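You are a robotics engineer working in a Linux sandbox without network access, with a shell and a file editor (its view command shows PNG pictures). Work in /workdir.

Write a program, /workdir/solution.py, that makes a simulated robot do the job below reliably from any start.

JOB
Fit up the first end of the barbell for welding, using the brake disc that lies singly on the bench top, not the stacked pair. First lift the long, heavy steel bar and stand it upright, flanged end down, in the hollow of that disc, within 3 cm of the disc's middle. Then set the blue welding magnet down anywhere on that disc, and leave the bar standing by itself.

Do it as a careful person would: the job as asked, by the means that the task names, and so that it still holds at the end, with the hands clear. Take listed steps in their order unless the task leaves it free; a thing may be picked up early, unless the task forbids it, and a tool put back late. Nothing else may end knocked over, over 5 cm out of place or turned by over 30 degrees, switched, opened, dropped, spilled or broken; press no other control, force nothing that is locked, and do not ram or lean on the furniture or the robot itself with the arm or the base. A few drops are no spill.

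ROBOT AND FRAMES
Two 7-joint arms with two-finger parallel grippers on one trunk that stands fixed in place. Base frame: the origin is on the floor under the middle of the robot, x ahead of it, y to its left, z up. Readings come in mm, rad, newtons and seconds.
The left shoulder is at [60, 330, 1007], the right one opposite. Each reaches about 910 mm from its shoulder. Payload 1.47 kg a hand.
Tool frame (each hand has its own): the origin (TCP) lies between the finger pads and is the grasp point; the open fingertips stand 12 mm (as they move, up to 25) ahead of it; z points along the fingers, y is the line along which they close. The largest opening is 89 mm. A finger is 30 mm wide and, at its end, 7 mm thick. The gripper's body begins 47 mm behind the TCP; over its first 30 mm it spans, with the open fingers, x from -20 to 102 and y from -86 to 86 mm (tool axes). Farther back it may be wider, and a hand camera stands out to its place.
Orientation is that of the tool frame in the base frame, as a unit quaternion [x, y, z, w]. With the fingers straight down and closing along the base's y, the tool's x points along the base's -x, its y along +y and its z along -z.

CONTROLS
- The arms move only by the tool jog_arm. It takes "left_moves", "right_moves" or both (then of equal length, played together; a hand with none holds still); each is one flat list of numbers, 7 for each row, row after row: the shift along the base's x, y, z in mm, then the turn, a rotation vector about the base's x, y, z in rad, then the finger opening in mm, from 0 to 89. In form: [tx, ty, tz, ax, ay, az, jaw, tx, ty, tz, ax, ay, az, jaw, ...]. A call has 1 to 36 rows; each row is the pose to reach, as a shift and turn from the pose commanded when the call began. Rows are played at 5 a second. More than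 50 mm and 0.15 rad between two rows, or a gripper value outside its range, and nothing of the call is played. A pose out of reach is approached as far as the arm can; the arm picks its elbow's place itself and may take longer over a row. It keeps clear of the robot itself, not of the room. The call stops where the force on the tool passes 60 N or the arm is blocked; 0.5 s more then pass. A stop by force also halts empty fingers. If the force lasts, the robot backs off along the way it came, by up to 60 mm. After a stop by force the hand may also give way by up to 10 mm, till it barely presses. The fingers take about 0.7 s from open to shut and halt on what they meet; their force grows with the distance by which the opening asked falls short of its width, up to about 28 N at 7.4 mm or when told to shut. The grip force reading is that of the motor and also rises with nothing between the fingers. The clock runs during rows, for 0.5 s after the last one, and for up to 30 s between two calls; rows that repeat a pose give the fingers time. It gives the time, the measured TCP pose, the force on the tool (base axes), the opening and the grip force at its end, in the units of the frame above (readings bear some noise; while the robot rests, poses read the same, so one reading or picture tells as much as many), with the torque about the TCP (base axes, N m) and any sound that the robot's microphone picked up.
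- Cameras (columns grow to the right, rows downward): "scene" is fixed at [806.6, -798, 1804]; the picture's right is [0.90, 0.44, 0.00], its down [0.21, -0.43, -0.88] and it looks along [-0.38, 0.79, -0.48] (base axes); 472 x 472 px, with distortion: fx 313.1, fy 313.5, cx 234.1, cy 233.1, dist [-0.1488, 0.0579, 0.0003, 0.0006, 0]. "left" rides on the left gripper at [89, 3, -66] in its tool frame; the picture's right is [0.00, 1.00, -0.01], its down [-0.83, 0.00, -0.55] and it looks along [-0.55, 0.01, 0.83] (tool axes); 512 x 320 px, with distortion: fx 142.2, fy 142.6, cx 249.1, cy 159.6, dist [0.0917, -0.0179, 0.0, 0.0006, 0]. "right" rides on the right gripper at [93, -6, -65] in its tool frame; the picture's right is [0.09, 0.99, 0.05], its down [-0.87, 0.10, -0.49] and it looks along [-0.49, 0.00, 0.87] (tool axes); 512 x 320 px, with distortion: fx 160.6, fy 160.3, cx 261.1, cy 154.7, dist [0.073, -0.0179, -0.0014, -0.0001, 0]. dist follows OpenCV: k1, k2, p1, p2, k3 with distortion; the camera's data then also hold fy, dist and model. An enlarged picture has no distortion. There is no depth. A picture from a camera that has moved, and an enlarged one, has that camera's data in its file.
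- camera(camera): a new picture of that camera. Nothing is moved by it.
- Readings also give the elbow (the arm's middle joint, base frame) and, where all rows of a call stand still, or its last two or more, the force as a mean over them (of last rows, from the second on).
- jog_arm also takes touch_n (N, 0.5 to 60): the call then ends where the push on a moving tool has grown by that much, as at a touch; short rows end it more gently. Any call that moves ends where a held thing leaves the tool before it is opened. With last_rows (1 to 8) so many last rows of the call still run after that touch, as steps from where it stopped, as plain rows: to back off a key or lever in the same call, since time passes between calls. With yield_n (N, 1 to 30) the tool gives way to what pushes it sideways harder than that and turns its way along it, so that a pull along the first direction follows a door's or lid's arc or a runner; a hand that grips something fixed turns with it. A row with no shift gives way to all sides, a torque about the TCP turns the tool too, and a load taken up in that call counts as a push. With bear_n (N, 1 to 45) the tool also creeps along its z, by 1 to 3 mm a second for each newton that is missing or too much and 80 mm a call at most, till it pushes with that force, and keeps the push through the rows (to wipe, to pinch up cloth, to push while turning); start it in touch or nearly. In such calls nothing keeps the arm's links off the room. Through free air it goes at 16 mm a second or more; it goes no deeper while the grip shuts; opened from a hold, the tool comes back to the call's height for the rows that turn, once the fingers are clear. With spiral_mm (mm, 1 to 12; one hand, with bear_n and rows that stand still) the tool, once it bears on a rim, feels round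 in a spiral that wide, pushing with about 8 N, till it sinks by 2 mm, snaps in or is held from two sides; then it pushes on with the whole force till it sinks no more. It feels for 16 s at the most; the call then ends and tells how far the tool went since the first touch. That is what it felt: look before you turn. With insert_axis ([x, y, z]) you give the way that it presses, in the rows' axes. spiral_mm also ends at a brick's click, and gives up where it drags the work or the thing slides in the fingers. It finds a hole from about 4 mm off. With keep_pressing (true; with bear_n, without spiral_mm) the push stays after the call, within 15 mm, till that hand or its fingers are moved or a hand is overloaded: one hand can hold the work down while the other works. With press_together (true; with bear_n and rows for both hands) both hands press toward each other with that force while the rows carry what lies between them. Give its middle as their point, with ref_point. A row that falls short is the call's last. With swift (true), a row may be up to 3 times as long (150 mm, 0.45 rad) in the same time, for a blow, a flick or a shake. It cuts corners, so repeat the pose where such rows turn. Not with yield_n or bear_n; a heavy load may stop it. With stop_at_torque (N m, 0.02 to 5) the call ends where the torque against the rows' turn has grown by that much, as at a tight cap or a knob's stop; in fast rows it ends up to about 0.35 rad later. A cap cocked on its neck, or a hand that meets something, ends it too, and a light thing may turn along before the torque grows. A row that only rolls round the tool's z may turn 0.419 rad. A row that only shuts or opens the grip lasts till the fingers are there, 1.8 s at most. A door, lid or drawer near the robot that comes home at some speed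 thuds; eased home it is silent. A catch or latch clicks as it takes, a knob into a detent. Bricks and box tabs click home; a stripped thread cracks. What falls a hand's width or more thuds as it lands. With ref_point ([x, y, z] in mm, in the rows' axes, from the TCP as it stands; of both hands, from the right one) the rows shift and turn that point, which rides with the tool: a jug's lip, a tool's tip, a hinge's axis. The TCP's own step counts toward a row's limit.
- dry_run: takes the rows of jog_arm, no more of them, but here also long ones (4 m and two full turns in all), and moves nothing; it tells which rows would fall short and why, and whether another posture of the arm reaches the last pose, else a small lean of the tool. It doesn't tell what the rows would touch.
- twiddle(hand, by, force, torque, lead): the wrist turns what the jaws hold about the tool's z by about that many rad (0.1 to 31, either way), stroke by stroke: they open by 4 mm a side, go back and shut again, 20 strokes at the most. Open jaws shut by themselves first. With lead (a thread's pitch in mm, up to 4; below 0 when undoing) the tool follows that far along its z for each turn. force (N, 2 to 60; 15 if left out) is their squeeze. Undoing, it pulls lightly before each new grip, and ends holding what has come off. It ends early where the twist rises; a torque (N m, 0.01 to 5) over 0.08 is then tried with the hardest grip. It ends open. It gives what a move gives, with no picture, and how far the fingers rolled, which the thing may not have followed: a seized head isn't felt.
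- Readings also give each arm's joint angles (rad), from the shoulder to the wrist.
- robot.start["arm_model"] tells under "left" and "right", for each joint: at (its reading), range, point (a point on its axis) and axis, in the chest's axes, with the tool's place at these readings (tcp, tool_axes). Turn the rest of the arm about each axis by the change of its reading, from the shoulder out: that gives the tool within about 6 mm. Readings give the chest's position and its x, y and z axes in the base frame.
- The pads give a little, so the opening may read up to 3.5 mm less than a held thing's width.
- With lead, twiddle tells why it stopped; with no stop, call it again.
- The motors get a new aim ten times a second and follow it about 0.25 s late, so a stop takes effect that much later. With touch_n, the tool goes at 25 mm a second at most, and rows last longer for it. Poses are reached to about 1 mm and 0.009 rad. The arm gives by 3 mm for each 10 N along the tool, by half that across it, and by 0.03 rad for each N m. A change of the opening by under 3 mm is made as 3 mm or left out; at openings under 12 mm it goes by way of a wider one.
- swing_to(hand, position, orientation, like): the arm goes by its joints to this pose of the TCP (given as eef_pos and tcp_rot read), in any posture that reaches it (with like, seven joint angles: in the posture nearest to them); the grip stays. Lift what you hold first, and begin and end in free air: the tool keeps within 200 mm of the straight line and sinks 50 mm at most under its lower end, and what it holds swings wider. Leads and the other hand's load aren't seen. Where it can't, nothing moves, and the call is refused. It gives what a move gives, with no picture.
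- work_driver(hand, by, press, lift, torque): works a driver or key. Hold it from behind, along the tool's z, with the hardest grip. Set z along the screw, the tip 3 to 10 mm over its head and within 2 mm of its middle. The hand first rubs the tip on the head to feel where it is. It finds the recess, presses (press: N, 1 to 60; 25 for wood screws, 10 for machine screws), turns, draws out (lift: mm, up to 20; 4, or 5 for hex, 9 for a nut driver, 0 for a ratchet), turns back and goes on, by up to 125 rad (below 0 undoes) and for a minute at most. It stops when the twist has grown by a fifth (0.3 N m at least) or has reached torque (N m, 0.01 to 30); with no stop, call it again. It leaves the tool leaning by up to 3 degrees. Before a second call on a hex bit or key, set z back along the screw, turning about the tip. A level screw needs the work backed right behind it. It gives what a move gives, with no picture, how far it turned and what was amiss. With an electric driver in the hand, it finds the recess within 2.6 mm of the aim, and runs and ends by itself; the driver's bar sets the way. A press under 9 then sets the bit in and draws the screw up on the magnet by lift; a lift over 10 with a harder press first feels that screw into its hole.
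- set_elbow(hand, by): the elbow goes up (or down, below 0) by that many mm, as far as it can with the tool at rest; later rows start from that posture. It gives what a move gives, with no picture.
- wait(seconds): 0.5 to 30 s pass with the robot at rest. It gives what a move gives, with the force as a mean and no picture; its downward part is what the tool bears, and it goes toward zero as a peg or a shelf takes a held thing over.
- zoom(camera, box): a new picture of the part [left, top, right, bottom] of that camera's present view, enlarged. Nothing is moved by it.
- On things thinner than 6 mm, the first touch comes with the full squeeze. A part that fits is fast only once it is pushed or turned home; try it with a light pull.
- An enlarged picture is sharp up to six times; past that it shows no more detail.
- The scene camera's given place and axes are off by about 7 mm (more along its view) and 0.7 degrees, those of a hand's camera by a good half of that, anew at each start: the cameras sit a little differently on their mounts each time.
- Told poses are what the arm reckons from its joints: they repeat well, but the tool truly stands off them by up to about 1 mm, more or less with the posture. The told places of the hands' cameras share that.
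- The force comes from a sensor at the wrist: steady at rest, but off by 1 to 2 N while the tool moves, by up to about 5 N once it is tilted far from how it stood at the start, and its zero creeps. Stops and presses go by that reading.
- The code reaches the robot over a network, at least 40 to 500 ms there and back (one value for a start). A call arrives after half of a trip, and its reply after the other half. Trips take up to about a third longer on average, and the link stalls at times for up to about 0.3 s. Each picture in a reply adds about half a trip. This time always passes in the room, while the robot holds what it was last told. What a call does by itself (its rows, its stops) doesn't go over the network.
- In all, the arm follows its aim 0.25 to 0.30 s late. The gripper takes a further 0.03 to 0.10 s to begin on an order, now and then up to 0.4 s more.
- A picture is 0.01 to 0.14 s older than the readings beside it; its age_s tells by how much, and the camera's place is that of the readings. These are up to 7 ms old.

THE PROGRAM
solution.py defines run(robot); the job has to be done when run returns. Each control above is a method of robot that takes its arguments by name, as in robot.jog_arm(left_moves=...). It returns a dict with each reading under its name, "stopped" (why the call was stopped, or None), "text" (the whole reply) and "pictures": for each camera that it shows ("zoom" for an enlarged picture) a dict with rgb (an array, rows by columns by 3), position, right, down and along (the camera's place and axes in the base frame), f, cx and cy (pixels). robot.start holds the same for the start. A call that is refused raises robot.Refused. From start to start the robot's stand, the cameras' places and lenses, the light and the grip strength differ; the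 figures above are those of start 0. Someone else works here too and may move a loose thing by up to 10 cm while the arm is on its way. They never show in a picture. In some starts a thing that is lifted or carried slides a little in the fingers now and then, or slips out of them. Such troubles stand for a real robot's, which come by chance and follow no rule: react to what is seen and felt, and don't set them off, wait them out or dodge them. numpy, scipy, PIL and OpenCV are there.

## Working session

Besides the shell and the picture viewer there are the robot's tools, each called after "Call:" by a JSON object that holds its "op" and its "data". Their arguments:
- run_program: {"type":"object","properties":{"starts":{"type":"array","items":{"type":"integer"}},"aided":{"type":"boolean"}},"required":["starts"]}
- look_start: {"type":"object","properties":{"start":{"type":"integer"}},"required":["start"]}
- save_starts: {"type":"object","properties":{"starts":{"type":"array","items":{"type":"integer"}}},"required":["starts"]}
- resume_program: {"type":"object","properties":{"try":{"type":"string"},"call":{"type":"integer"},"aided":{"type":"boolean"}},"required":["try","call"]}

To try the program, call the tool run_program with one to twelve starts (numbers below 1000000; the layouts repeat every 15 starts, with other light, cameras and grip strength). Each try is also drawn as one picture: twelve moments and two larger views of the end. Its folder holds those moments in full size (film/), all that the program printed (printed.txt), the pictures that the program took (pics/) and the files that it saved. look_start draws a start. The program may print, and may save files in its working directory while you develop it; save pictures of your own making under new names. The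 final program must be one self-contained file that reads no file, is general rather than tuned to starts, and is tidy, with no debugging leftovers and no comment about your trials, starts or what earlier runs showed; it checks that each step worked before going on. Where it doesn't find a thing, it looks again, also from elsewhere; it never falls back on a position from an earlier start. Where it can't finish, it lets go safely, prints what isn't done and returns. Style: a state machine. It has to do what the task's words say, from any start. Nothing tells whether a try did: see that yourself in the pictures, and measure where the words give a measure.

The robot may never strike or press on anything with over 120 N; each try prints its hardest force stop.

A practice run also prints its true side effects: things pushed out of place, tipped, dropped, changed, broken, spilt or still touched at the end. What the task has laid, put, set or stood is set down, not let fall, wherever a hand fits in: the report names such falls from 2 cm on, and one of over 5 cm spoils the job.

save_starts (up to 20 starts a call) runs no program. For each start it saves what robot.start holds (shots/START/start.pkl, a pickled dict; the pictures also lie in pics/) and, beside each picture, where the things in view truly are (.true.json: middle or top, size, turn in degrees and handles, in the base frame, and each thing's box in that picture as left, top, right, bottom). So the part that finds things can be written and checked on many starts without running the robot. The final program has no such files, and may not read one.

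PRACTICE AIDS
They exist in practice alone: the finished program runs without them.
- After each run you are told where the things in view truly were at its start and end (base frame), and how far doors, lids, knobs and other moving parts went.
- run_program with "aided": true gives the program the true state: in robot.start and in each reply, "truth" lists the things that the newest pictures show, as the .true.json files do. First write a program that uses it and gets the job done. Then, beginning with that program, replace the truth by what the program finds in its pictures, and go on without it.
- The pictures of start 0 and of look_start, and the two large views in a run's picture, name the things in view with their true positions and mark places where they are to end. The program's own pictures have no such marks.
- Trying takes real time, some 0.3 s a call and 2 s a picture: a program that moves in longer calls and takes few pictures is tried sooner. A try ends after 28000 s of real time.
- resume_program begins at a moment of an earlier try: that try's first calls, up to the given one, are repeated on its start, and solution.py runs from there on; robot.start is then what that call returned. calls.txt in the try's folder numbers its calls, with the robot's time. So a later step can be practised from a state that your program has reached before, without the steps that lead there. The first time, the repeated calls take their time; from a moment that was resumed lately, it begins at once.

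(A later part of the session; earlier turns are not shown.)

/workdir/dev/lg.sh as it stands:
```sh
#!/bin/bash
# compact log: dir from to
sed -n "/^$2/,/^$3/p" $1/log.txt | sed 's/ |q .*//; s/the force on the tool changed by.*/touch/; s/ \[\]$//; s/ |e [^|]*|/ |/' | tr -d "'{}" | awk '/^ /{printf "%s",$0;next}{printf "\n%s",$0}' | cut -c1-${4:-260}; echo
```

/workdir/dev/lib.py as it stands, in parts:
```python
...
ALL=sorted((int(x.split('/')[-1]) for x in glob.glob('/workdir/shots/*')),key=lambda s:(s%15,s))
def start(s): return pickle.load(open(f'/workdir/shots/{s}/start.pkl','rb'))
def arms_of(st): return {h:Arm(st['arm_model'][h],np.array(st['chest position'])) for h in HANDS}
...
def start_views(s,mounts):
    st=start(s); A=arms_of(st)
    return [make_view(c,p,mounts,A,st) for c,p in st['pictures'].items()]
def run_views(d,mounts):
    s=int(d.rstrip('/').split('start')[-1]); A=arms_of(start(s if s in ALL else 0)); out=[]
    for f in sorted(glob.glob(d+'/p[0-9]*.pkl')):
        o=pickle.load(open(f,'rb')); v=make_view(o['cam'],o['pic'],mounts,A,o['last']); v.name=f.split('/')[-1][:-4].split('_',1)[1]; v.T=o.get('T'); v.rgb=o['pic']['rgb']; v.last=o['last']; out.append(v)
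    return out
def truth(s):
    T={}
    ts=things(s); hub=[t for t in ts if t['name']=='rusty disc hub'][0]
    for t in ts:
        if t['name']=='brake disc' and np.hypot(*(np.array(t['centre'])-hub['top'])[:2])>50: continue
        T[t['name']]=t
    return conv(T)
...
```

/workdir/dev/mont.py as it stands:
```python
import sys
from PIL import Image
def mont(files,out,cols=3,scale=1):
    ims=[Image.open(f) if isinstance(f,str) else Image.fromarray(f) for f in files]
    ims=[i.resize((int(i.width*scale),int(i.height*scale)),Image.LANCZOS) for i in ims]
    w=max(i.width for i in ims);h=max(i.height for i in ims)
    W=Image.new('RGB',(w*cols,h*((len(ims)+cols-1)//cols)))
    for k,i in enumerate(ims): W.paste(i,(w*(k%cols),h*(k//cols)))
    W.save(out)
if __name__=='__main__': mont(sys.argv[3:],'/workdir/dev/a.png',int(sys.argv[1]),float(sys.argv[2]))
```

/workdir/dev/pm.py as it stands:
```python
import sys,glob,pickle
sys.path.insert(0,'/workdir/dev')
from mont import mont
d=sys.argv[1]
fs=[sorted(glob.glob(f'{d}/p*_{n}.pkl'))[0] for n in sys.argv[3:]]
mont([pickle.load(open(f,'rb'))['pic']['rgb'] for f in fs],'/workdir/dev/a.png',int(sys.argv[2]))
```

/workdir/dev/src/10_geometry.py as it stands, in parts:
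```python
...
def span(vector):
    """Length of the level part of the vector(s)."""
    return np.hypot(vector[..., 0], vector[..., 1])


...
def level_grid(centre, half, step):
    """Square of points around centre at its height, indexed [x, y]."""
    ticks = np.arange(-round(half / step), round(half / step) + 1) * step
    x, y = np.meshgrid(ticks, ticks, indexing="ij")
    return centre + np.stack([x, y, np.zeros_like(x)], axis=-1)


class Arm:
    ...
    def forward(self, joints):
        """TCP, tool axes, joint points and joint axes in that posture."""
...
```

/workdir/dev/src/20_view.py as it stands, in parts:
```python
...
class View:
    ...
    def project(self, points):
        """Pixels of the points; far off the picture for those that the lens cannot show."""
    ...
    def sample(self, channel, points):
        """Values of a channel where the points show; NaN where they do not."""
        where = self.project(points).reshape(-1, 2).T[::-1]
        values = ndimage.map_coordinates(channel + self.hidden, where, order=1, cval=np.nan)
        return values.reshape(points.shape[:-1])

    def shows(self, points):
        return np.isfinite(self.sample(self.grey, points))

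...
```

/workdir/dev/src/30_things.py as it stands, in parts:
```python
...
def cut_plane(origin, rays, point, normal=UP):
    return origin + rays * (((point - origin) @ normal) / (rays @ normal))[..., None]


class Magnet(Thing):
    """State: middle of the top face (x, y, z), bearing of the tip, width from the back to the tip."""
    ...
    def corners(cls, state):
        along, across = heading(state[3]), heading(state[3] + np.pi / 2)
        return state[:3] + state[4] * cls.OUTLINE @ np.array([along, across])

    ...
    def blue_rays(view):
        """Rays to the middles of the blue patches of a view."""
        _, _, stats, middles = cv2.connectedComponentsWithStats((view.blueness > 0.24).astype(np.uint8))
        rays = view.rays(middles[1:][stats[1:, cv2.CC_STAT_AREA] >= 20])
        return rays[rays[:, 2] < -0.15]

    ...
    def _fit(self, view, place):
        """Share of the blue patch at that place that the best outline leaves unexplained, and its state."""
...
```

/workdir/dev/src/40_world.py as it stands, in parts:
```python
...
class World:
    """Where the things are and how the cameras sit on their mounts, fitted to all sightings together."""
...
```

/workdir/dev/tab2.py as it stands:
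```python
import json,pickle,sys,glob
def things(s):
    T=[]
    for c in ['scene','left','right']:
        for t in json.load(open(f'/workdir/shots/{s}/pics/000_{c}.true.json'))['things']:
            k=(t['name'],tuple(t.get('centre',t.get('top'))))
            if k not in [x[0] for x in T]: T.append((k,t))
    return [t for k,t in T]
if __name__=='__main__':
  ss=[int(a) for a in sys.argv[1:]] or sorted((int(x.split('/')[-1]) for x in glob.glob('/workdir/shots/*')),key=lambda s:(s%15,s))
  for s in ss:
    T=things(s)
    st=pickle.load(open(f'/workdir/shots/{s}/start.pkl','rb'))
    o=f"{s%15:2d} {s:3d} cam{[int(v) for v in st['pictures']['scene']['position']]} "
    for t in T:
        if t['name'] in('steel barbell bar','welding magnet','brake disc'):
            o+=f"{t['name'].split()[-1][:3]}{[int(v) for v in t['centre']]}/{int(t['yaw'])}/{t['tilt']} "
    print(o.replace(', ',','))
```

View /workdir/dev/a.png

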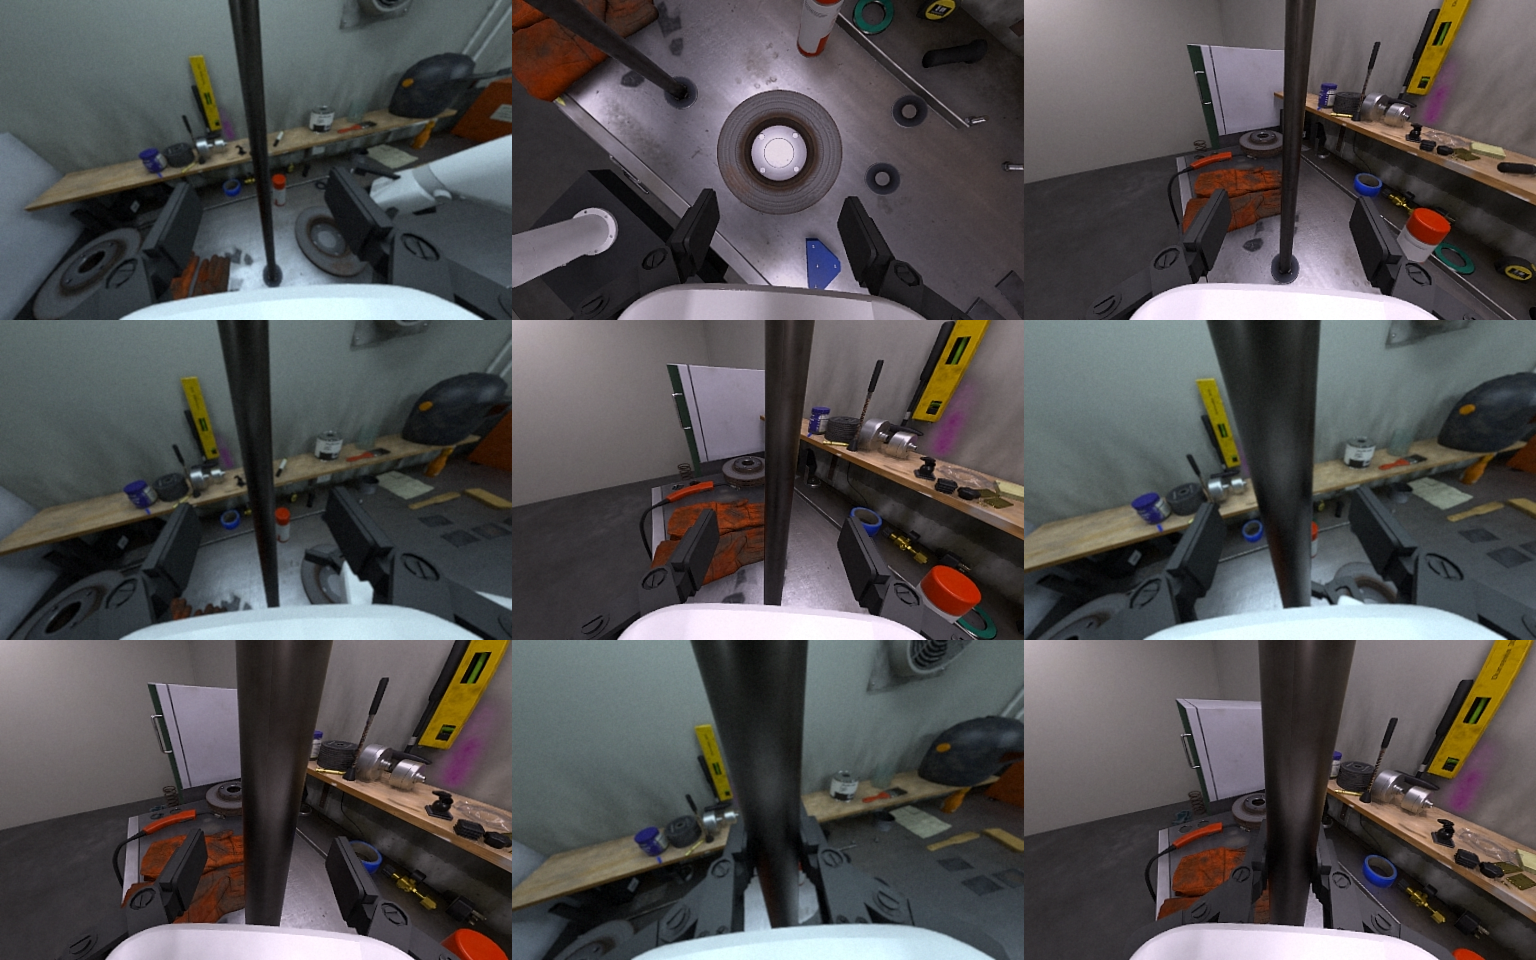

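```bash
cd /workdir; bash dev/lg.sh runs/009_start0 in out 330; bash dev/lg.sh runs/010_start12 in out;  bash dev/lg.sh runs/010_start14 in out; bash dev/lg.sh runs/010_start5 in out 330
```

```text
in 17.6    l 550 232 1528 |F -4.6 -3.3 1.9 |T 0.11 0.26 0.72 |w 88.8   r 550 232 1298 |F -0.2 0.7 -1.9 |T 0.24 -0.18 -0.10 |w 88.8
wait 19.7    l 550 232 1528 |F -4.7 -3.4 2.0 |T 0.11 0.27 0.74 |w 88.8   r 550 232 1298 |F -0.2 0.8 -2.1 |T 0.25 -0.20 -0.09 |w 88.8
grip40 21.9    l 550 232 1528 |F -5.0 -3.4 1.8 |T 0.11 0.25 0.76 |w 39.5   r 550 232 1298 |F 0.0 0.9 -1.7 |T 0.21 -0.18 -0.09 |w 40.5
grip0 23.0    l 550 232 1528 |F -5.0 -3.5 1.8 |T -0.02 0.34 0.82 |w 27.2   r 550 232 1298 |F 0.3 0.2 -1.5 |T 0.15 -0.11 -0.16 |w 27.2
wait 24.7    l 550 232 1528 |F -4.6 -3.3 1.9 |T -0.05 0.02 0.80 |w 27.2   r 550 232 1298 |F 0.7 -0.5 -1.7 |T 0.30 -0.32 -0.08 |w 27.2
lift 27.2 bar: ([550 233 1349] 869 0)   l 550 232 1549 |F -5.4 -3.2 -9.4 |T 0.00 0.22 0.72 |w 27.2   r 550 233 1319 |F 0.4 1.1 -9.9 |T 0.31 -0.13 -0.13 |w 27.2
wait 28.9 bar: ([550 232 1349] 868 0)   l 550 232 1548 |F -5.7 -3.7 -9.3 |T 0.02 0.41 0.77 |w 27.2   r 550 232 1318 |F 0.7 0.6 -9.6 |T 0.32 -0.18 -0.04 |w 27.2
lift 31.8 bar: ([552 234 1380] 899 1)   l 550 233 1603 |F -4.8 -3.9 3.2 |T 0.20 0.27 0.89 |w 27.2   r 552 234 1361 |F -0.5 1.5 -21.6 |T 0.00 -0.25 -0.22 |w 27.2
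wait 33.5 bar: ([552 234 1379] 899 1)   l 550 233 1603 |F -4.6 -3.5 3.5 |T 0.14 0.17 0.89 |w 27.2   r 552 234 1361 |F -0.5 1.0 -22.1 |T 0.18 -0.20 -0.21 |w 27.2
carry 38.5 bar: ([574 156 1379] 899 0)   l 574 155 1603 |F -5.5 -3.4 -1.2 |T 0.13 0.46 0.96 |w 27.2   r 575 156 1368 |F 0.2 1.2 -17.2 |T 0.26 -0.22 -0.33 |w 27.2
carry 42.0 bar: ([598 80 1380] 899 0)   l 598 78 1603 |F -5.0 -2.7 -0.3 |T 0.21 0.22 0.78 |w 27.2   r 598 80 1369 |F 0.0 0.8 -18.0 |T 0.22 -0.05 -0.18 |w 27.2
carry 44.6 bar: ([617 18 1378] 897 1) [left hand out of reach, approached as far as the arm can: row 9 (row 9: the arm is stretched; short by 9.0 mm and 0.0 rad)]   l 616 21 1602 |F -4.0 -6.3 1.1 |T -0.33 0.25 0.73 |w 27.2   r 617 18 1368 |F -0.8 4.2 -19.5 |T -0.15 -0.29 -0.12 |w 27.2
corr 46.4 bar: ([620 13 1377] 896 1) [left hand out of reach, approached as far as the arm can: row 2 (row 2: the arm is stretched; short by 5.0 mm and 0.0 rad)]   l 617 17 1601 |F -2.6 -7.6 3.2 |T -0.39 0.13 0.83 |w 27.2   r 620 12 1367 |F -2.2 5.0 -21.5 |T -0.30 -0.55 -0.14 |w 27.2
down 49.4 bar: ([619 13 1336] 854 2) ["stopped in row 10 (left hand): touch   l 615 18 1559 |F -6.5 -5.1 -0.2 |T -0.27 0.05 0.80 |w 27.2   r 619 12 1326 |F 2.9 2.9 -10.3 |T 0.39 -0.34 -0.20 |w 27.2
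wait 51.0    l 616 18 1559 |F -7.3 -5.6 0.0 |T -0.25 0.30 0.80 |w 27.2   r 620 12 1326 |F 3.2 3.1 -9.9 |T 0.18 -0.19 -0.19 |w 27.2
down 52.9  ["stopped in row 6 (right hand): touch   l 616 19 1559 |F -6.4 -4.5 1.1 |T -0.06 0.30 0.73 |w 27.2   r 619 13 1326 |F 2.1 2.5 -9.7 |T 0.16 -0.25 -0.17 |w 27.2
wait 54.6    l 616 19 1559 |F -7.0 -5.9 1.3 |T -0.38 0.20 0.98 |w 27.2   r 619 13 1326 |F 3.0 3.5 -8.6 |T 0.20 -0.11 -0.36 |w 27.2
grip38 56.5 bar: ([623 9 1335] 854 1)   l 617 19 1558 |F -4.9 -3.4 2.0 |T 0.11 0.25 0.69 |w 38.0   r 619 12 1325 |F 0.5 0.4 -1.3 |T 0.20 -0.16 -0.06 |w 38.0
wait 59.2    l 616 19 1558 |F -4.8 -3.3 1.9 |T 0.12 0.25 0.70 |w 38.0   r 619 12 1325 |F 0.5 0.7 -1.7 |T 0.20 -0.14 -0.07 |w 38.0
grip89 60.5 bar: ([626 1 1335] 854 0)   l 617 20 1558 |F -4.8 -3.0 2.0 |T 0.12 0.26 0.70 |w 88.8   r 619 13 1325 |F -0.1 0.9 -1.3 |T 0.17 -0.13 -0.07 |w 88.8
wait 62.1 bar: ([628 1 1335] 854 0)   l 617 20 1558 |F -4.8 -2.9 1.9 |T 0.13 0.26 0.69 |w 88.8   r 619 13 1325 |F -0.1 0.8 -1.7 |T 0.21 -0.17 -0.06 |w 88.8
out 65.1 


in 13.0    l 585 540 1600 |F -0.1 -0.4 -0.7 |T 0.01 -0.08 0.08 |w 88.8
grip40 14.3    l 585 540 1600 |F -0.2 -0.2 -0.3 |T -0.01 -0.03 0.04 |w 39.6
grip0 15.3    l 585 540 1600 |F -1.4 -0.3 -0.4 |T -0.11 0.02 0.09 |w 31.6
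wait 16.8    l 585 540 1600 |F -1.4 -0.1 -0.4 |T 0.07 -0.03 0.09 |w 31.6
lift 19.0 bar: ([582 539 1517] 964 0)   l 584 539 1622 |F -1.1 -1.1 2.1 |T -0.05 -0.14 0.08 |w 31.6
lift 20.4 bar: ([590 541 1538] 985 1) [left hand out of reach, approached as far as the arm can: row 4 (row 4: the arm is stretched; short by 9.0 mm and 0.0 rad)]   l 590 542 1643 |F -0.4 0.0 -18.7 |T 0.13 -0.08 -0.01 |w 31.6
carry 24.2 bar: ([611 455 1532] 979 2)   l 616 456 1637 |F -0.1 -0.6 -19.6 |T -0.04 0.32 0.09 |w 31.6
carry 27.5 bar: ([632 385 1532] 977 5) [left hand out of reach, approached as far as the arm can: row 12 (row 12: the arm is stretched; short by 8.0 mm and 0.0 rad)]   l 640 379 1637 |F -0.5 1.3 -18.9 |T 0.99 0.14 0.03 |w 32.5
carry 28.7 bar: ([633 370 1529] 975 6) [left hand out of reach, approached as far as the arm can: row 3 (row 3: joint 1 at its end (1 is at the shoulder); short by 8.0 mm and 0.0 rad)]   l 645 364 1635 |F -0.8 1.0 -19.0 |T 0.73 0.11 0.00 |w 32.8
wait 30.0 bar: ([628 366 1529] 977 8)   l 644 364 1635 |F -1.0 1.0 -19.1 |T 0.53 0.12 -0.06 |w 32.0
wait 31.0    l 644 364 1635 |F -1.0 0.6 -19.1 |T 0.54 0.13 0.00 |w 32.0
wait 32.1    l 644 364 1635 |F -1.1 0.8 -19.1 |T 0.54 0.12 -0.03 |w 32.0
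down 33.7 bar: ([624 365 1516] 964 9) ["stopped in row 5 (left hand): touch   l 643 366 1621 |F 0.0 -0.3 -14.2 |T 0.60 0.00 0.03 |w 31.6
unload 35.3 bar: ([622 364 1516] 964 9)   l 640 365 1622 |F 0.4 0.6 -7.7 |T 0.81 0.06 0.07 |w 31.6
grip40 38.7 bar: ([625 344 1110] 808 62) [heard: thud]   l 642 365 1622 |F 0.4 -0.9 -1.0 |T 0.01 -0.13 0.15 |w 40.0
wait 40.3    l 642 365 1621 |F 0.1 -0.8 -0.5 |T 0.01 -0.06 0.13 |w 40.0
wait 41.8    l 642 365 1621 |F 0.1 -0.8 -0.7 |T 0.01 -0.08 0.13 |w 40.0
grip89 43.0    l 642 365 1621 |F 0.1 -0.7 -0.6 |T 0.00 -0.08 0.13 |w 88.8
wait 44.5    l 642 365 1621 |F -0.1 -0.8 -0.6 |T 0.01 -0.06 0.14 |w 88.8
out 47.6 bar: ([625 342 1110] 808 62)


in 13.8    l 250 739 1600 |F 1.0 -0.5 -4.1 |T 0.43 -0.49 0.10 |w 88.7
grip40 15.1    l 250 739 1600 |F 1.0 -0.6 -3.9 |T 0.42 -0.48 0.11 |w 40.0
grip0 16.1    l 250 739 1600 |F 0.4 -1.0 -3.8 |T 0.38 -0.44 0.07 |w 31.3
wait 17.7    l 250 739 1600 |F 0.6 -0.5 -3.6 |T 0.21 -0.41 0.04 |w 31.3
lift 20.6 bar: ([250 739 1582] 1015 1)   l 250 739 1620 |F 0.6 -0.9 -23.1 |T 0.40 -0.48 0.14 |w 31.3
lift 24.1 bar: ([246 733 1577] 1010 0)   l 250 738 1674 |F 0.3 -0.4 -22.7 |T 0.46 -0.36 0.05 |w 30.7
carry 27.9 bar: ([319 702 1567] 998 6)   l 333 701 1676 |F 0.2 -0.1 -1.4 |T 1.01 0.29 0.12 |w 32.9
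carry 31.5 bar: ([395 670 1564] 997 10)   l 417 668 1673 |F 0.3 -0.1 -14.2 |T 0.96 0.09 0.07 |w 35.3
carry 33.6 bar: ([437 651 1560] 997 13) [left hand out of reach, approached as far as the arm can: row 8 (row 8: the arm is stretched; short by 10.0 mm and 0.0 rad)]   l 464 648 1671 |F 0.7 -0.3 -14.6 |T 0.98 0.25 0.07 |w 37.2
wait 34.9 bar: ([437 651 1561] 997 12)   l 464 648 1672 |F 0.7 -0.3 -13.7 |T 1.01 0.22 0.09 |w 37.5
wait 36.0    l 463 648 1672 |F 1.2 -0.2 -9.8 |T 1.03 0.23 0.07 |w 37.5
wait 37.0    l 463 648 1672 |F 1.2 -0.2 -8.3 |T 1.01 0.26 0.03 |w 37.5
down 38.1 bar: ([434 653 1561] 997 12) ["stopped in row 3 (left hand): touch   l 460 651 1672 |F 1.2 -0.5 -11.5 |T 1.07 0.21 0.11 |w 37.5
unload 39.7 bar: ([434 652 1561] 997 12)   l 460 650 1672 |F 1.6 -0.2 -7.4 |T 1.06 0.16 0.02 |w 37.5
grip40 42.2 bar: ([439 656 1561] 996 13)   l 462 651 1673 |F 3.2 -1.3 -4.1 |T 0.46 -0.47 0.10 |w 40.3
wait 43.7 bar: ([441 658 1561] 996 13)   l 461 651 1672 |F 3.4 -1.1 -4.7 |T 0.44 -0.43 0.10 |w 40.3
wait 45.3 bar: ([443 660 1560] 996 13)   l 461 651 1672 |F 3.6 -1.1 -4.7 |T 0.45 -0.44 0.10 |w 40.3
grip89 46.6 bar: ([646 633 1276] 987 65)   l 460 650 1673 |F 1.2 -0.7 -4.5 |T 0.49 -0.54 0.15 |w 88.7
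wait 48.2 bar: ([717 580 1062] 989 92)   l 461 650 1673 |F 1.1 -0.8 -4.5 |T 0.49 -0.55 0.14 |w 88.7
out 51.3 bar: ([717 577 1062] 993 92)


in 16.2    l 580 164 1561 |F -0.3 1.5 -0.1 |T 0.06 -0.06 -0.21 |w 88.8   r 579 164 1331 |F -0.4 -1.7 2.1 |T -0.23 0.20 0.13 |w 88.8
grip40 18.4    l 580 164 1560 |F -0.5 1.5 -0.1 |T 0.06 -0.05 -0.21 |w 40.5   r 580 164 1329 |F -0.5 -1.6 2.1 |T -0.23 0.20 0.12 |w 40.0
grip0 19.4    l 580 163 1560 |F -1.0 0.6 -0.1 |T -0.02 -0.26 -0.18 |w 30.8   r 580 164 1330 |F -0.6 -1.6 2.4 |T -0.29 0.33 0.03 |w 30.8
wait 21.0    l 580 163 1560 |F -0.7 0.3 0.0 |T 0.01 -0.37 -0.14 |w 30.8   r 580 164 1330 |F -0.6 -1.0 2.4 |T -0.20 0.20 0.01 |w 30.8
lift 23.2 bar: ([583 163 1531] 978 1)   l 583 162 1571 |F -1.5 2.4 -21.6 |T 0.02 0.00 -0.22 |w 30.8   r 581 163 1352 |F 0.7 -2.5 5.0 |T -0.03 0.38 0.12 |w 30.8
lift 25.8 bar: ([583 164 1591] 1038 1)   l 584 164 1632 |F -2.8 1.7 -20.5 |T -0.08 0.26 -0.29 |w 30.8   r 581 164 1405 |F 1.9 -1.7 3.6 |T -0.07 0.46 0.18 |w 30.8
carry 29.1 bar: ([599 83 1589] 1036 1) [left hand out of reach, approached as far as the arm can: row 11 (row 11: the arm is stretched; short by 7.0 mm and 0.0 rad)]   l 600 83 1631 |F -2.2 -1.9 -18.9 |T -0.51 0.19 -0.14 |w 30.8   r 597 80 1404 |F 1.2 1.5 2.1 |T -0.42 0.36 0.07 |w 30.8
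carry 30.5 bar: ([598 75 1587] 1034 2) [left hand out of reach, approached as far as the arm can: row 2 (row 2: the arm is stretched; short by 9.0 mm and 0.0 rad)]   l 598 76 1630 |F -0.3 -3.9 -14.4 |T -0.63 0.33 -0.16 |w 31.2   r 599 68 1402 |F -0.6 4.1 -2.3 |T -0.81 -0.17 0.04 |w 30.8
carry 31.6 bar: ([599 66 1585] 1031 4) [left hand out of reach, approached as far as the arm can: row 2 (row 2: the arm is stretched; short by 9.0 mm and 0.0 rad)]   l 599 68 1629 |F 0.7 -5.0 -12.1 |T -0.70 0.32 -0.13 |w 31.6   r 602 54 1400 |F -1.3 4.8 -4.5 |T -0.99 -0.36 0.02 |w 31.2
wait 32.8    l 599 68 1629 |F 0.5 -4.7 -12.3 |T -0.69 0.30 -0.16 |w 31.6   r 601 55 1400 |F -1.4 4.9 -4.2 |T -0.98 -0.34 0.02 |w 31.6
wait 33.9    l 599 68 1629 |F 0.6 -4.8 -12.3 |T -0.68 0.32 -0.16 |w 31.6   r 601 55 1400 |F -1.3 4.9 -4.4 |T -0.99 -0.36 0.03 |w 31.6
wait 34.9    l 599 68 1629 |F 0.6 -4.7 -12.2 |T -0.75 0.30 -0.14 |w 31.6   r 601 55 1400 |F -1.2 5.0 -4.4 |T -0.93 -0.32 0.00 |w 31.6
down 36.6 bar: ([599 65 1569] 1015 4) ["stopped in row 6 (left hand): touch   l 599 68 1614 |F -2.0 0.2 -13.5 |T -0.62 0.26 -0.29 |w 30.8   r 601 54 1384 |F 1.4 -1.3 3.0 |T -0.71 0.13 0.05 |w 30.8
unload 38.3 bar: ([598 66 1569] 1015 4)   l 598 68 1614 |F -1.1 0.7 -8.3 |T -0.69 0.13 0.00 |w 31.2   r 600 54 1384 |F -0.9 -2.2 5.1 |T -0.70 0.16 -0.21 |w 30.8
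grip40 39.8 bar: ([591 75 1568] 1014 5)   l 597 69 1615 |F 0.5 2.3 0.7 |T 0.08 -0.03 -0.25 |w 40.0   r 597 56 1383 |F -2.7 -0.4 1.7 |T -0.26 0.17 0.14 |w 40.0
wait 41.4 bar: ([591 74 1568] 1014 5)   l 597 68 1614 |F 0.3 2.1 0.0 |T 0.06 -0.03 -0.23 |w 39.6   r 598 56 1384 |F -2.5 -0.1 1.8 |T -0.27 0.19 0.12 |w 40.0
wait 42.9 bar: ([592 74 1568] 1014 5)   l 597 68 1614 |F 0.3 2.1 -0.1 |T 0.06 -0.03 -0.23 |w 39.6   r 598 56 1383 |F -2.5 -0.2 1.7 |T -0.27 0.18 0.13 |w 40.0
grip89 44.1 bar: ([586 102 1565] 1011 8)   l 596 69 1615 |F -1.3 4.1 0.4 |T 0.04 -0.09 -0.23 |w 88.8   r 599 54 1384 |F -0.4 -1.5 2.1 |T -0.23 0.20 0.11 |w 88.8
wait 45.7    l 596 69 1615 |F -1.3 4.1 0.9 |T 0.06 -0.07 -0.22 |w 88.8   r 599 54 1384 |F -0.4 -1.4 2.1 |T -0.23 0.20 0.10 |w 88.8
out 48.3 bar: ([504 146 1551] 1005 16)
inspect 50.2    r 477 -165 1248 |F -0.2 -0.9 2.2 |T -0.07 0.26 0.07 |w 88.8
park 52.9 bar: ([343 346 1398] 957 43)   l 338 334 1396 |F -4.8 6.1 -10.6 |T -0.59 -0.37 -0.01 |w 88.8   r 338 -329 1400 |F 0.7 -0.2 1.7 |T 0.01 0.26 0.03 |w 88.8
swing [ 0.15 -0.76 -0.04  1.68 -0.16  1.67  0.14] 54.5 bar: ([341 459 1250] 962 63) hub: [637 -104 975]   l 316 348 1359 |F -0.2 0.0 -0.2 |T 0.01 -0.04 -0.02 |w 88.8
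swing [ 0.  -0.4  0.   1.2  0.   2.4  0. ] 56.2 bar: ([65 765 35] -14 90) [heard: thud, thud]   l 247 330 1341 |F 0.0 0.0 0.1 |T 0.00 -0.01 0.00 |w 88.8
swing [-1.92  0.73  2.27  1.87 -0.45  1.42  0.31] 58.0 bar: ([-28 726 35] -19 90)   r 490 -340 1174 |F -0.4 -0.3 0.7 |T 0.00 -0.03 0.00 |w 88.8
swing [-1.28  0.35  1.52  1.65 -0.3   1.74  0.2 ] 59.7 bar: ([-37 722 35] -19 90)   r 488 -333 1065 |F 0.0 -0.1 -0.7 |T 0.02 0.03 0.00 |w 88.8
swing [-0.64 -0.02  0.76  1.42 -0.15  2.07  0.1 ] 61.3    r 424 -322 1179 |F 0.6 0.0 -1.3 |T -0.02 0.11 0.00 |w 88.8
swing [ 0.  -0.4  0.   1.2  0.   2.4  0. ] 63.1    r 247 -331 1341 |F -0.1 -0.2 -0.3 |T 0.02 0.00 0.00 |w 88.8
```

```bash
cd /workdir; python - <<'E'
import sys; sys.path.insert(0,'dev')
from lib import *
np.set_printoptions(precision=2)
st=start(0); A=arms_of(st); a=A['left']
print(a.limits.T)
for q in ([0,0,0,0,0,0,0],[0,-0.4,0,1.2,0,2.4,0]):
    t,R,P,X=a.forward(np.array(q,float)); print(t);print(R);print(np.c_[P,X])
print(st.keys())
for s in ALL:
    st=start(s); print(s%15,s,np.array(st['left_joint angles']),np.array(st['right_joint angles']),np.round(st['left_eef_pos']),np.round(st['right_eef_pos']))
E
python dev/pm.py runs/010_start16 3 out_left out_right out_scene
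```

```text
[[-3.05 -2.02 -3.05 -0.05 -3.05 -1.66 -3.05]
 [ 3.05  2.06  3.05  3.16  3.05  3.11  3.05]]
[ -40.75  329.87 1889.49]
[[-1.  0. -0.]
 [-0. -1.  0.]
 [-0.  0.  1.]]
[[  60.2   329.9  1007.1     0.      0.     -1.  ]
 [  60.2   329.9  1007.1    -0.      1.      0.  ]
 [  60.22  329.86 1300.15   -0.     -0.     -1.  ]
 [ 112.71  329.89 1300.12   -0.      1.     -0.  ]
 [  35.21  329.9  1642.65   -0.     -0.     -1.  ]
 [  35.21  329.9  1642.65    0.      1.     -0.  ]
 [ -40.79  329.91 1739.69    0.     -0.     -1.  ]]
[ 247.61  329.83 1340.83]
[[ 1.   -0.   -0.06]
 [-0.   -1.   -0.  ]
 [-0.06  0.   -1.  ]]
[[  60.2   329.9  1007.1     0.      0.     -1.  ]
 [  60.2   329.9  1007.1    -0.      1.      0.  ]
 [ -53.9   329.85 1277.02    0.39    0.     -0.92]
 [  -5.54  329.87 1297.44   -0.      1.      0.  ]
 [ 186.18  329.9  1591.68   -0.72   -0.     -0.7 ]
 [ 186.18  329.9  1591.68   -0.      1.     -0.  ]
 [ 256.39  329.89 1490.37    0.06    0.      1.  ]]
dict_keys(['stopped', 'text', 'time', 'left_eef_pos', 'left_tcp_rot', 'left_ft_force', 'left_torque', 'left_width', 'left_gripper_force', 'left_joint angles', 'left_elbow', 'right_eef_pos', 'right_tcp_rot', 'right_ft_force', 'right_torque', 'right_width', 'right_gripper_force', 'right_joint angles', 'right_elbow', 'chest position', 'chest axes', 'pictures', 'arm_model'])
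0 0 [ 1.56 -0.92 -0.57  1.69 -0.56  2.2  -2.3 ] [ 1.14 -0.73 -0.52  1.72 -0.38  2.05 -2.59] [ 327.  330. 1230.] [ 327. -330. 1230.]
0 15 [ 1.56 -0.91 -0.57  1.69 -0.56  2.2  -2.31] [ 1.14 -0.73 -0.52  1.72 -0.38  2.05 -2.59] [ 327.  330. 1230.] [ 327. -330. 1230.]
0 30 [ 1.56 -0.92 -0.57  1.69 -0.56  2.2  -2.3 ] [ 1.14 -0.73 -0.52  1.73 -0.38  2.05 -2.59] [ 327.  330. 1230.] [ 327. -330. 1230.]
1 1 [ 1.56 -0.92 -0.57  1.69 -0.56  2.2  -2.3 ] [ 1.14 -0.73 -0.52  1.72 -0.39  2.05 -2.59] [ 327.  330. 1230.] [ 328. -331. 1230.]
1 16 [ 1.56 -0.92 -0.57  1.69 -0.56  2.2  -2.3 ] [ 1.14 -0.73 -0.52  1.72 -0.38  2.05 -2.59] [ 327.  330. 1230.] [ 327. -330. 1229.]
1 31 [ 1.56 -0.91 -0.57  1.69 -0.56  2.21 -2.31] [ 1.14 -0.73 -0.52  1.72 -0.38  2.05 -2.58] [ 326.  331. 1230.] [ 327. -330. 1230.]
2 2 [ 1.56 -0.92 -0.57  1.69 -0.56  2.2  -2.3 ] [ 1.14 -0.73 -0.52  1.72 -0.38  2.05 -2.59] [ 327.  330. 1230.] [ 326. -330. 1230.]
2 17 [ 1.56 -0.92 -0.57  1.69 -0.56  2.2  -2.3 ] [ 1.14 -0.73 -0.52  1.72 -0.38  2.05 -2.59] [ 327.  330. 1230.] [ 327. -330. 1230.]
2 32 [ 1.56 -0.92 -0.57  1.69 -0.56  2.2  -2.31] [ 1.14 -0.73 -0.52  1.72 -0.38  2.05 -2.59] [ 327.  330. 1229.] [ 327. -330. 1230.]
3 3 [ 1.56 -0.92 -0.57  1.69 -0.56  2.2  -2.3 ] [ 1.14 -0.73 -0.52  1.72 -0.38  2.05 -2.59] [ 327.  330. 1230.] [ 327. -330. 1230.]
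3 18 [ 1.56 -0.92 -0.57  1.69 -0.56  2.2  -2.3 ] [ 1.14 -0.73 -0.52  1.72 -0.38  2.05 -2.59] [ 328.  330. 1229.] [ 327. -330. 1230.]
3 33 [ 1.56 -0.92 -0.57  1.69 -0.56  2.2  -2.3 ] [ 1.14 -0.73 -0.52  1.72 -0.38  2.05 -2.59] [ 327.  330. 1230.] [ 327. -330. 1230.]
4 4 [ 1.56 -0.92 -0.57  1.69 -0.56  2.2  -2.3 ] [ 1.14 -0.73 -0.52  1.72 -0.38  2.05 -2.59] [ 327.  330. 1230.] [ 327. -330. 1230.]
4 19 [ 1.56 -0.92 -0.57  1.69 -0.56  2.2  -2.3 ] [ 1.14 -0.73 -0.52  1.72 -0.38  2.05 -2.59] [ 327.  330. 1230.] [ 327. -330. 1230.]
5 5 [ 1.57 -0.91 -0.57  1.69 -0.56  2.2  -2.31] [ 1.14 -0.73 -0.52  1.72 -0.38  2.05 -2.59] [ 327.  329. 1229.] [ 327. -330. 1230.]
5 20 [ 1.56 -0.92 -0.57  1.69 -0.56  2.2  -2.31] [ 1.14 -0.73 -0.52  1.72 -0.38  2.05 -2.59] [ 327.  330. 1230.] [ 327. -330. 1230.]
6 6 [ 1.56 -0.92 -0.57  1.69 -0.56  2.2  -2.3 ] [ 1.14 -0.73 -0.52  1.72 -0.38  2.05 -2.59] [ 327.  330. 1230.] [ 327. -330. 1230.]
6 21 [ 1.56 -0.92 -0.57  1.69 -0.56  2.2  -2.31] [ 1.13 -0.73 -0.52  1.72 -0.38  2.05 -2.59] [ 328.  330. 1229.] [ 327. -330. 1230.]
6 36 [ 1.56 -0.92 -0.57  1.69 -0.56  2.2  -2.3 ] [ 1.14 -0.73 -0.52  1.72 -0.38  2.05 -2.59] [ 327.  330. 1230.] [ 328. -330. 1230.]
6 51 [ 1.56 -0.91 -0.56  1.69 -0.56  2.2  -2.3 ] [ 1.13 -0.73 -0.52  1.73 -0.38  2.05 -2.59] [ 327.  330. 1230.] [ 326. -331. 1229.]
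6 66 [ 1.56 -0.92 -0.57  1.69 -0.56  2.2  -2.3 ] [ 1.14 -0.73 -0.52  1.72 -0.38  2.05 -2.59] [ 327.  330. 1230.] [ 327. -330. 1230.]
7 7 [-0.76 -0.18 -0.09  1.08 -0.02  2.24  2.28] [ 0.73  0.07  0.07  0.79 -0.01  2.29 -2.35] [ 246.  557. 1332.] [ 311.  -77. 1332.]
7 22 [-0.76 -0.18 -0.09  1.08 -0.02  2.25  2.28] [ 0.69  0.03  0.09  0.84 -0.    2.27 -2.36] [ 246.  557. 1331.] [ 309.  -85. 1331.]
8 8 [ 0.87 -0.15 -0.14  0.97 -0.03  2.32 -2.44] [ 0.65  0.09  0.13  0.68 -0.02  2.38 -2.38] [ 280.  155. 1348.] [ 304. -100. 1348.]
8 23 [ 0.52 -0.12  0.13  0.94  0.03  2.32 -2.48] [-1.07 -0.71  0.5   1.73  0.36  2.03  2.63] [ 284.  146. 1348.] [ 327. -330. 1229.]
9 9 [-1.19 -0.75  0.53  1.72  0.41  2.06  2.56] [-0.96 -0.67  0.47  1.74  0.31  2.    2.69] [ 327.  330. 1230.] [ 327. -330. 1230.]
9 24 [-1.19 -0.75  0.53  1.72  0.41  2.06  2.55] [-0.96 -0.67  0.47  1.73  0.31  2.    2.69] [ 327.  330. 1230.] [ 327. -330. 1230.]
10 10 [ 0.73  0.07 -0.    0.66  0.    2.41 -2.41] [ 0.69 -0.05  0.    0.81  0.    2.37 -2.45] [ 298.  116. 1356.] [ 288. -140. 1356.]
10 25 [-0.91 -0.66  0.45  1.74  0.29  2.    2.72] [ 0.74 -0.03 -0.04  0.79 -0.    2.38 -2.44] [ 327.  330. 1229.] [ 290. -136. 1355.]
11 11 [-1.19 -0.75  0.53  1.72  0.41  2.06  2.56] [-0.96 -0.67  0.47  1.74  0.31  2.    2.69] [ 327.  330. 1230.] [ 327. -330. 1230.]
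11 26 [ 1.46 -0.52 -0.92  1.46 -0.44  1.97 -2.72] [-0.96 -0.67  0.47  1.74  0.31  2.    2.69] [ 434.  330. 1230.] [ 327. -330. 1230.]
12 12 [ 1.56 -0.92 -0.57  1.69 -0.56  2.2  -2.31] [ 1.14 -0.73 -0.52  1.72 -0.38  2.05 -2.59] [ 327.  330. 1230.] [ 327. -331. 1230.]
12 27 [ 1.56 -0.91 -0.57  1.69 -0.56  2.2  -2.3 ] [ 1.14 -0.73 -0.52  1.73 -0.38  2.05 -2.59] [ 327.  329. 1230.] [ 327. -331. 1229.]
12 42 [ 1.56 -0.91 -0.57  1.69 -0.56  2.2  -2.3 ] [ 1.14 -0.73 -0.52  1.72 -0.38  2.05 -2.59] [ 327.  330. 1230.] [ 327. -330. 1230.]
13 13 [ 0.74 -0.2  -0.04  1.1  -0.01  2.24 -2.44] [ 0.49 -0.12  0.19  1.02  0.03  2.24 -2.44] [ 286.  145. 1330.] [ 297. -120. 1330.]
13 28 [ 0.73 -0.18 -0.03  1.09 -0.01  2.24 -2.44] [ 0.64 -0.14  0.06  1.04  0.01  2.24 -2.44] [ 288.  141. 1331.] [ 293. -128. 1330.]
14 14 [ 1.56 -0.92 -0.57  1.69 -0.56  2.2  -2.3 ] [ 1.14 -0.73 -0.52  1.72 -0.38  2.05 -2.59] [ 327.  330. 1230.] [ 327. -330. 1229.]
14 29 [ 1.56 -0.92 -0.57  1.69 -0.56  2.2  -2.3 ] [ 1.14 -0.73 -0.52  1.73 -0.38  2.05 -2.59] [ 327.  330. 1231.] [ 327. -330. 1229.]
14 44 [ 1.56 -0.92 -0.57  1.69 -0.56  2.2  -2.3 ] [ 1.14 -0.73 -0.52  1.72 -0.38  2.05 -2.59] [ 327.  330. 1230.] [ 327. -330. 1230.]
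14 59 [ 1.56 -0.92 -0.57  1.69 -0.56  2.2  -2.3 ] [ 1.14 -0.73 -0.52  1.72 -0.38  2.05 -2.59] [ 327.  330. 1230.] [ 327. -330. 1229.]
```

View /workdir/dev/a.png

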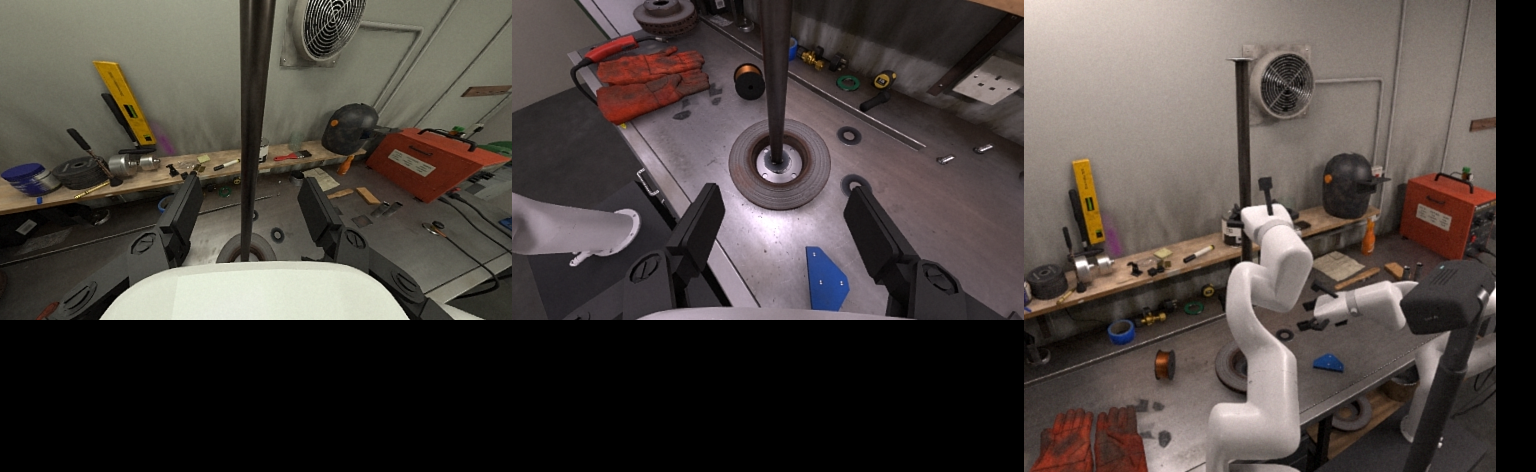

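```bash
cd /workdir; python - <<'E'
import sys; sys.path.insert(0,'dev')
from lib import *
ims=[]
for s,d in((12,'runs/010_start12'),(2,None),(31,None)):
  w=World(); V=start_views(s,w.mounts); T=truth(s)
  for v,(c,p) in zip(V,start(s)['pictures'].items()): v.rgb=p['rgb']
  if d: V+=run_views(d,w.mounts)[:6]
  for v in V:
    m=Magnet(T['magnet'],Magnet.UNKNOWN); px=v.project(m.place)
    e,st=m._fit(v,m.place)
    print(s,v.camera,px,v.sample(v.blueness,m.place),e,v.shows(m.corners(m.state)).sum())
    if s==12: ims.append(v.rgb)
mont(ims,'dev/a.png',3)
E
```

```text
12 scene [252.3 375.6] 0.36071876 0.05839253579508743 6
12 right [408.5 195.1] 0.42063496 1 6
12 left [111.  222.9] 0.4758592 1 3
12 left [146.6 206.2] nan 1 2
12 right [371.6 182.8] 0.38595924 1 4
12 left [-10000. -10000.] nan 1 0
12 right [-10000. -10000.] nan 1 0
12 left [472.  369.7] nan 1 0
12 right [357.3 336.8] nan 1 2
2 scene [172.1 318.7] 0.47480544 0.01211297207261093 6
2 right [285.3 148.3] 0.39546785 0.18303576717030384 6
2 left [ 84.2 129. ] 0.5749206 0.021137307779073584 6
31 scene [298.9 335.2] 0.5133458 0.014876665151530064 6
31 right [304.3 126. ] 0.27580294 0.3465842503525103 6
31 left [ 14.9 117.3] 0.5643805 1 4
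```

View /workdir/dev/a.png

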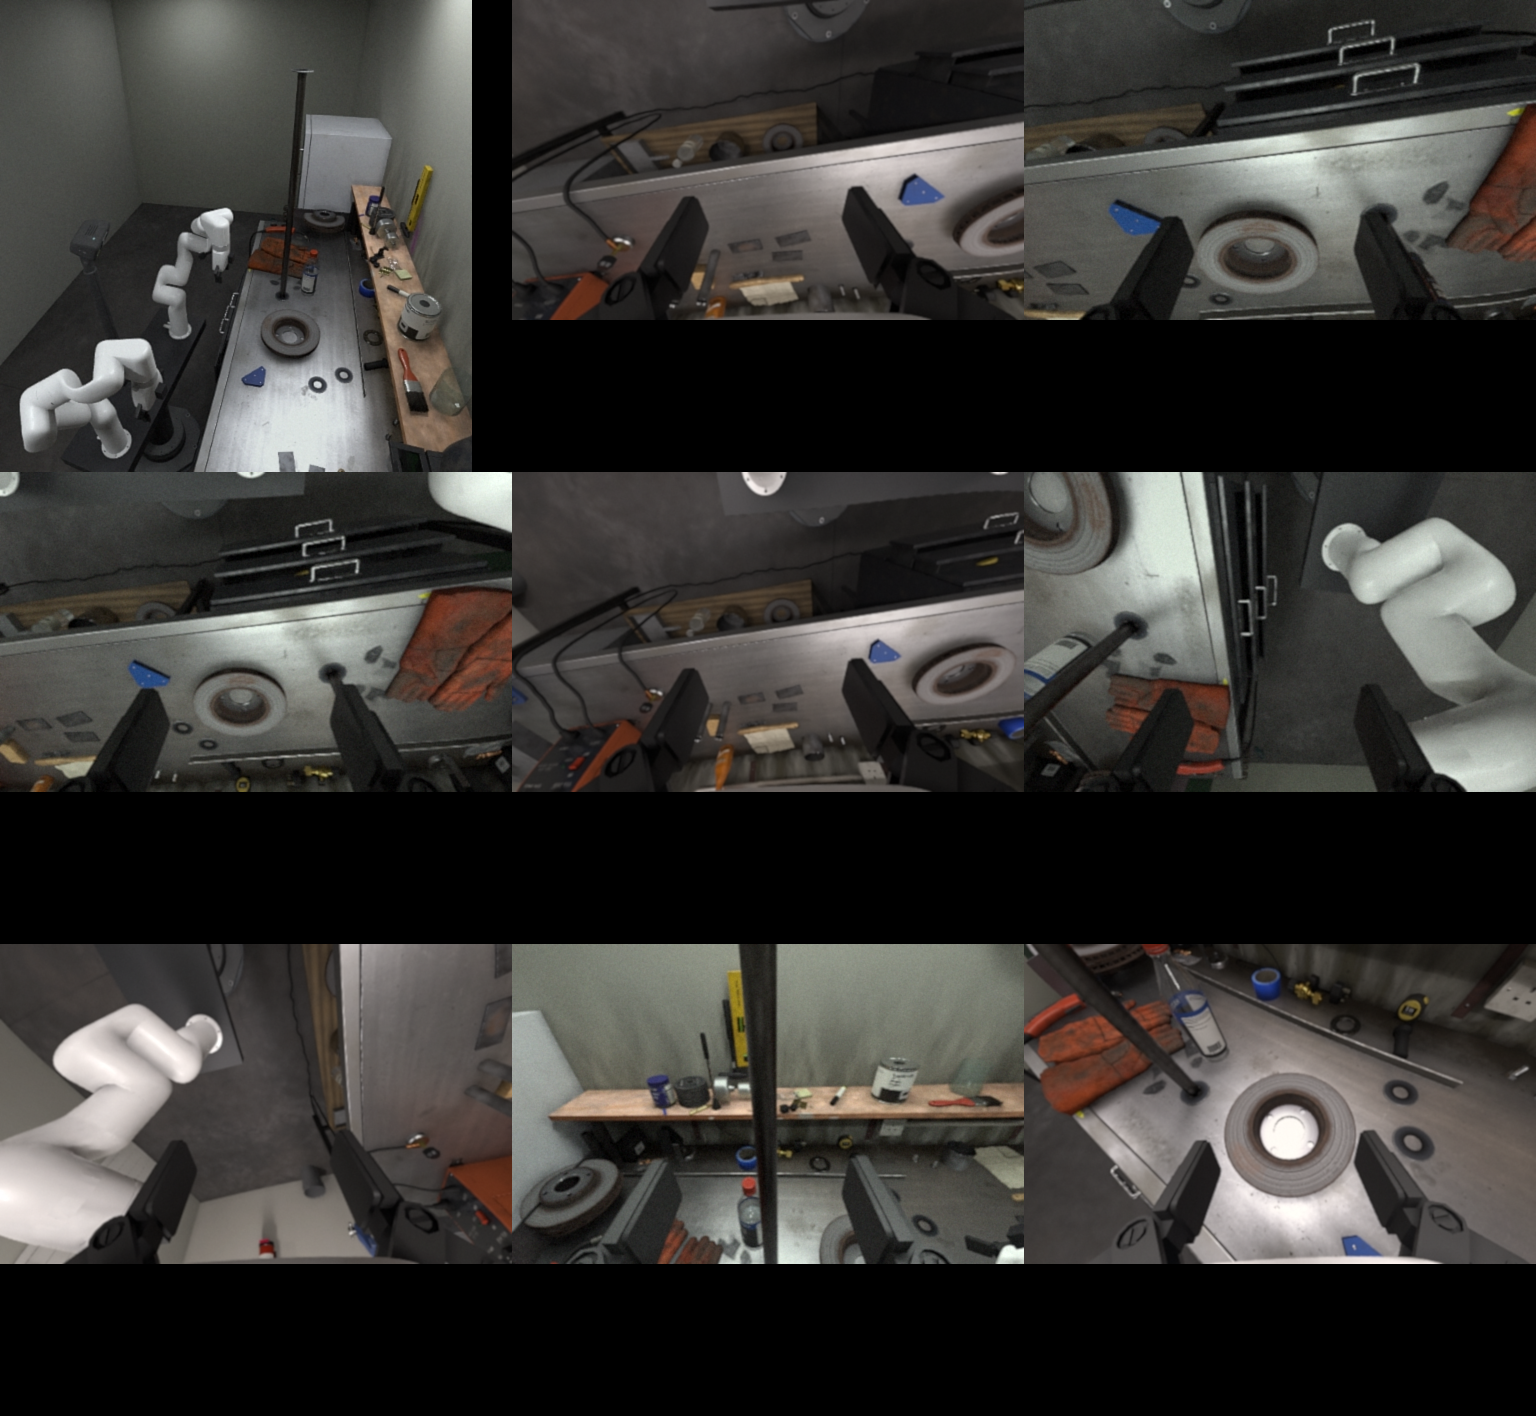

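```bash
cd /workdir; python - <<'E'
import sys; sys.path.insert(0,'dev')
from lib import *
ims=[]
for s in ALL:
  w=World(); V=start_views(s,w.mounts); T=truth(s)
  for v,(c,p) in zip(V,start(s)['pictures'].items()):
    m=Magnet(T['magnet'],Magnet.UNKNOWN)
    if v.shows(m.corners(m.state)).sum()<6: continue
    pl=cut_plane(v.origin,m.blue_rays(v),m.place); pl=pl[span(pl-m.place).argmin()] if len(pl) else m.place
    e,st=m._fit(v,pl)
    if e>0.05:
        print(s,c,round(e,3),pl-m.place, None if st is None else st-m.state)
        g=level_grid(m.place,100,1.0)
        ims.append(np.nan_to_num(np.stack([v.sample(p['rgb'][...,k].astype(float),g) for k in range(3)],-1)).astype(np.uint8))
        ims.append(np.nan_to_num(np.clip(v.sample(v.blueness,g)*400,0,255)).astype(np.uint8))
mont(ims,'dev/a.png',6)
E
```

```text
15 scene 0.094 [-14.5  24.7   0. ] [-8.7 21.8  0.   0.   3.9]
30 scene 0.071 [-10.8  25.9   0. ] [-8.9 17.4  0.   0.   1.6]
31 right 0.351 [-0.2 -1.9  0. ] [ 7.2 -5.   0.   0.   2.3]
2 right 0.21 [-6.7  0.8  0. ] [-1.  -2.6  0.  -0.   3.6]
17 scene 0.083 [ -3.6 -13.3   0. ] [  0.7 -16.7   0.   -0.    2. ]
32 scene 0.076 [  7.1 -10.    0. ] [ 11.6 -19.2   0.    0.3  -2.1]
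3 scene 0.119 [-19.3  -9.9   0. ] [-20.2 -19.7   0.   -0.  -10.1]
51 scene 0.078 [-10.1   7.2   0. ] [-2.6  5.9  0.   0.   3.3]
24 scene 0.1 [  6.5 -12.4   0. ] [  7.3 -22.4   0.    0.    3.9]
26 right 0.057 [-17.2  -1.9   0. ] [-9.1 -4.6  0.   0.   0.7]
12 scene 0.063 [12.3 -3.8  0. ] [18.6 -5.1  0.   0.   2.6]
12 right 1 [-8.9 -6.8  0. ] None
27 scene 0.051 [-16.5 -13.8  -0. ] [-13.5  -9.6  -0.    0.1   3.7]
```

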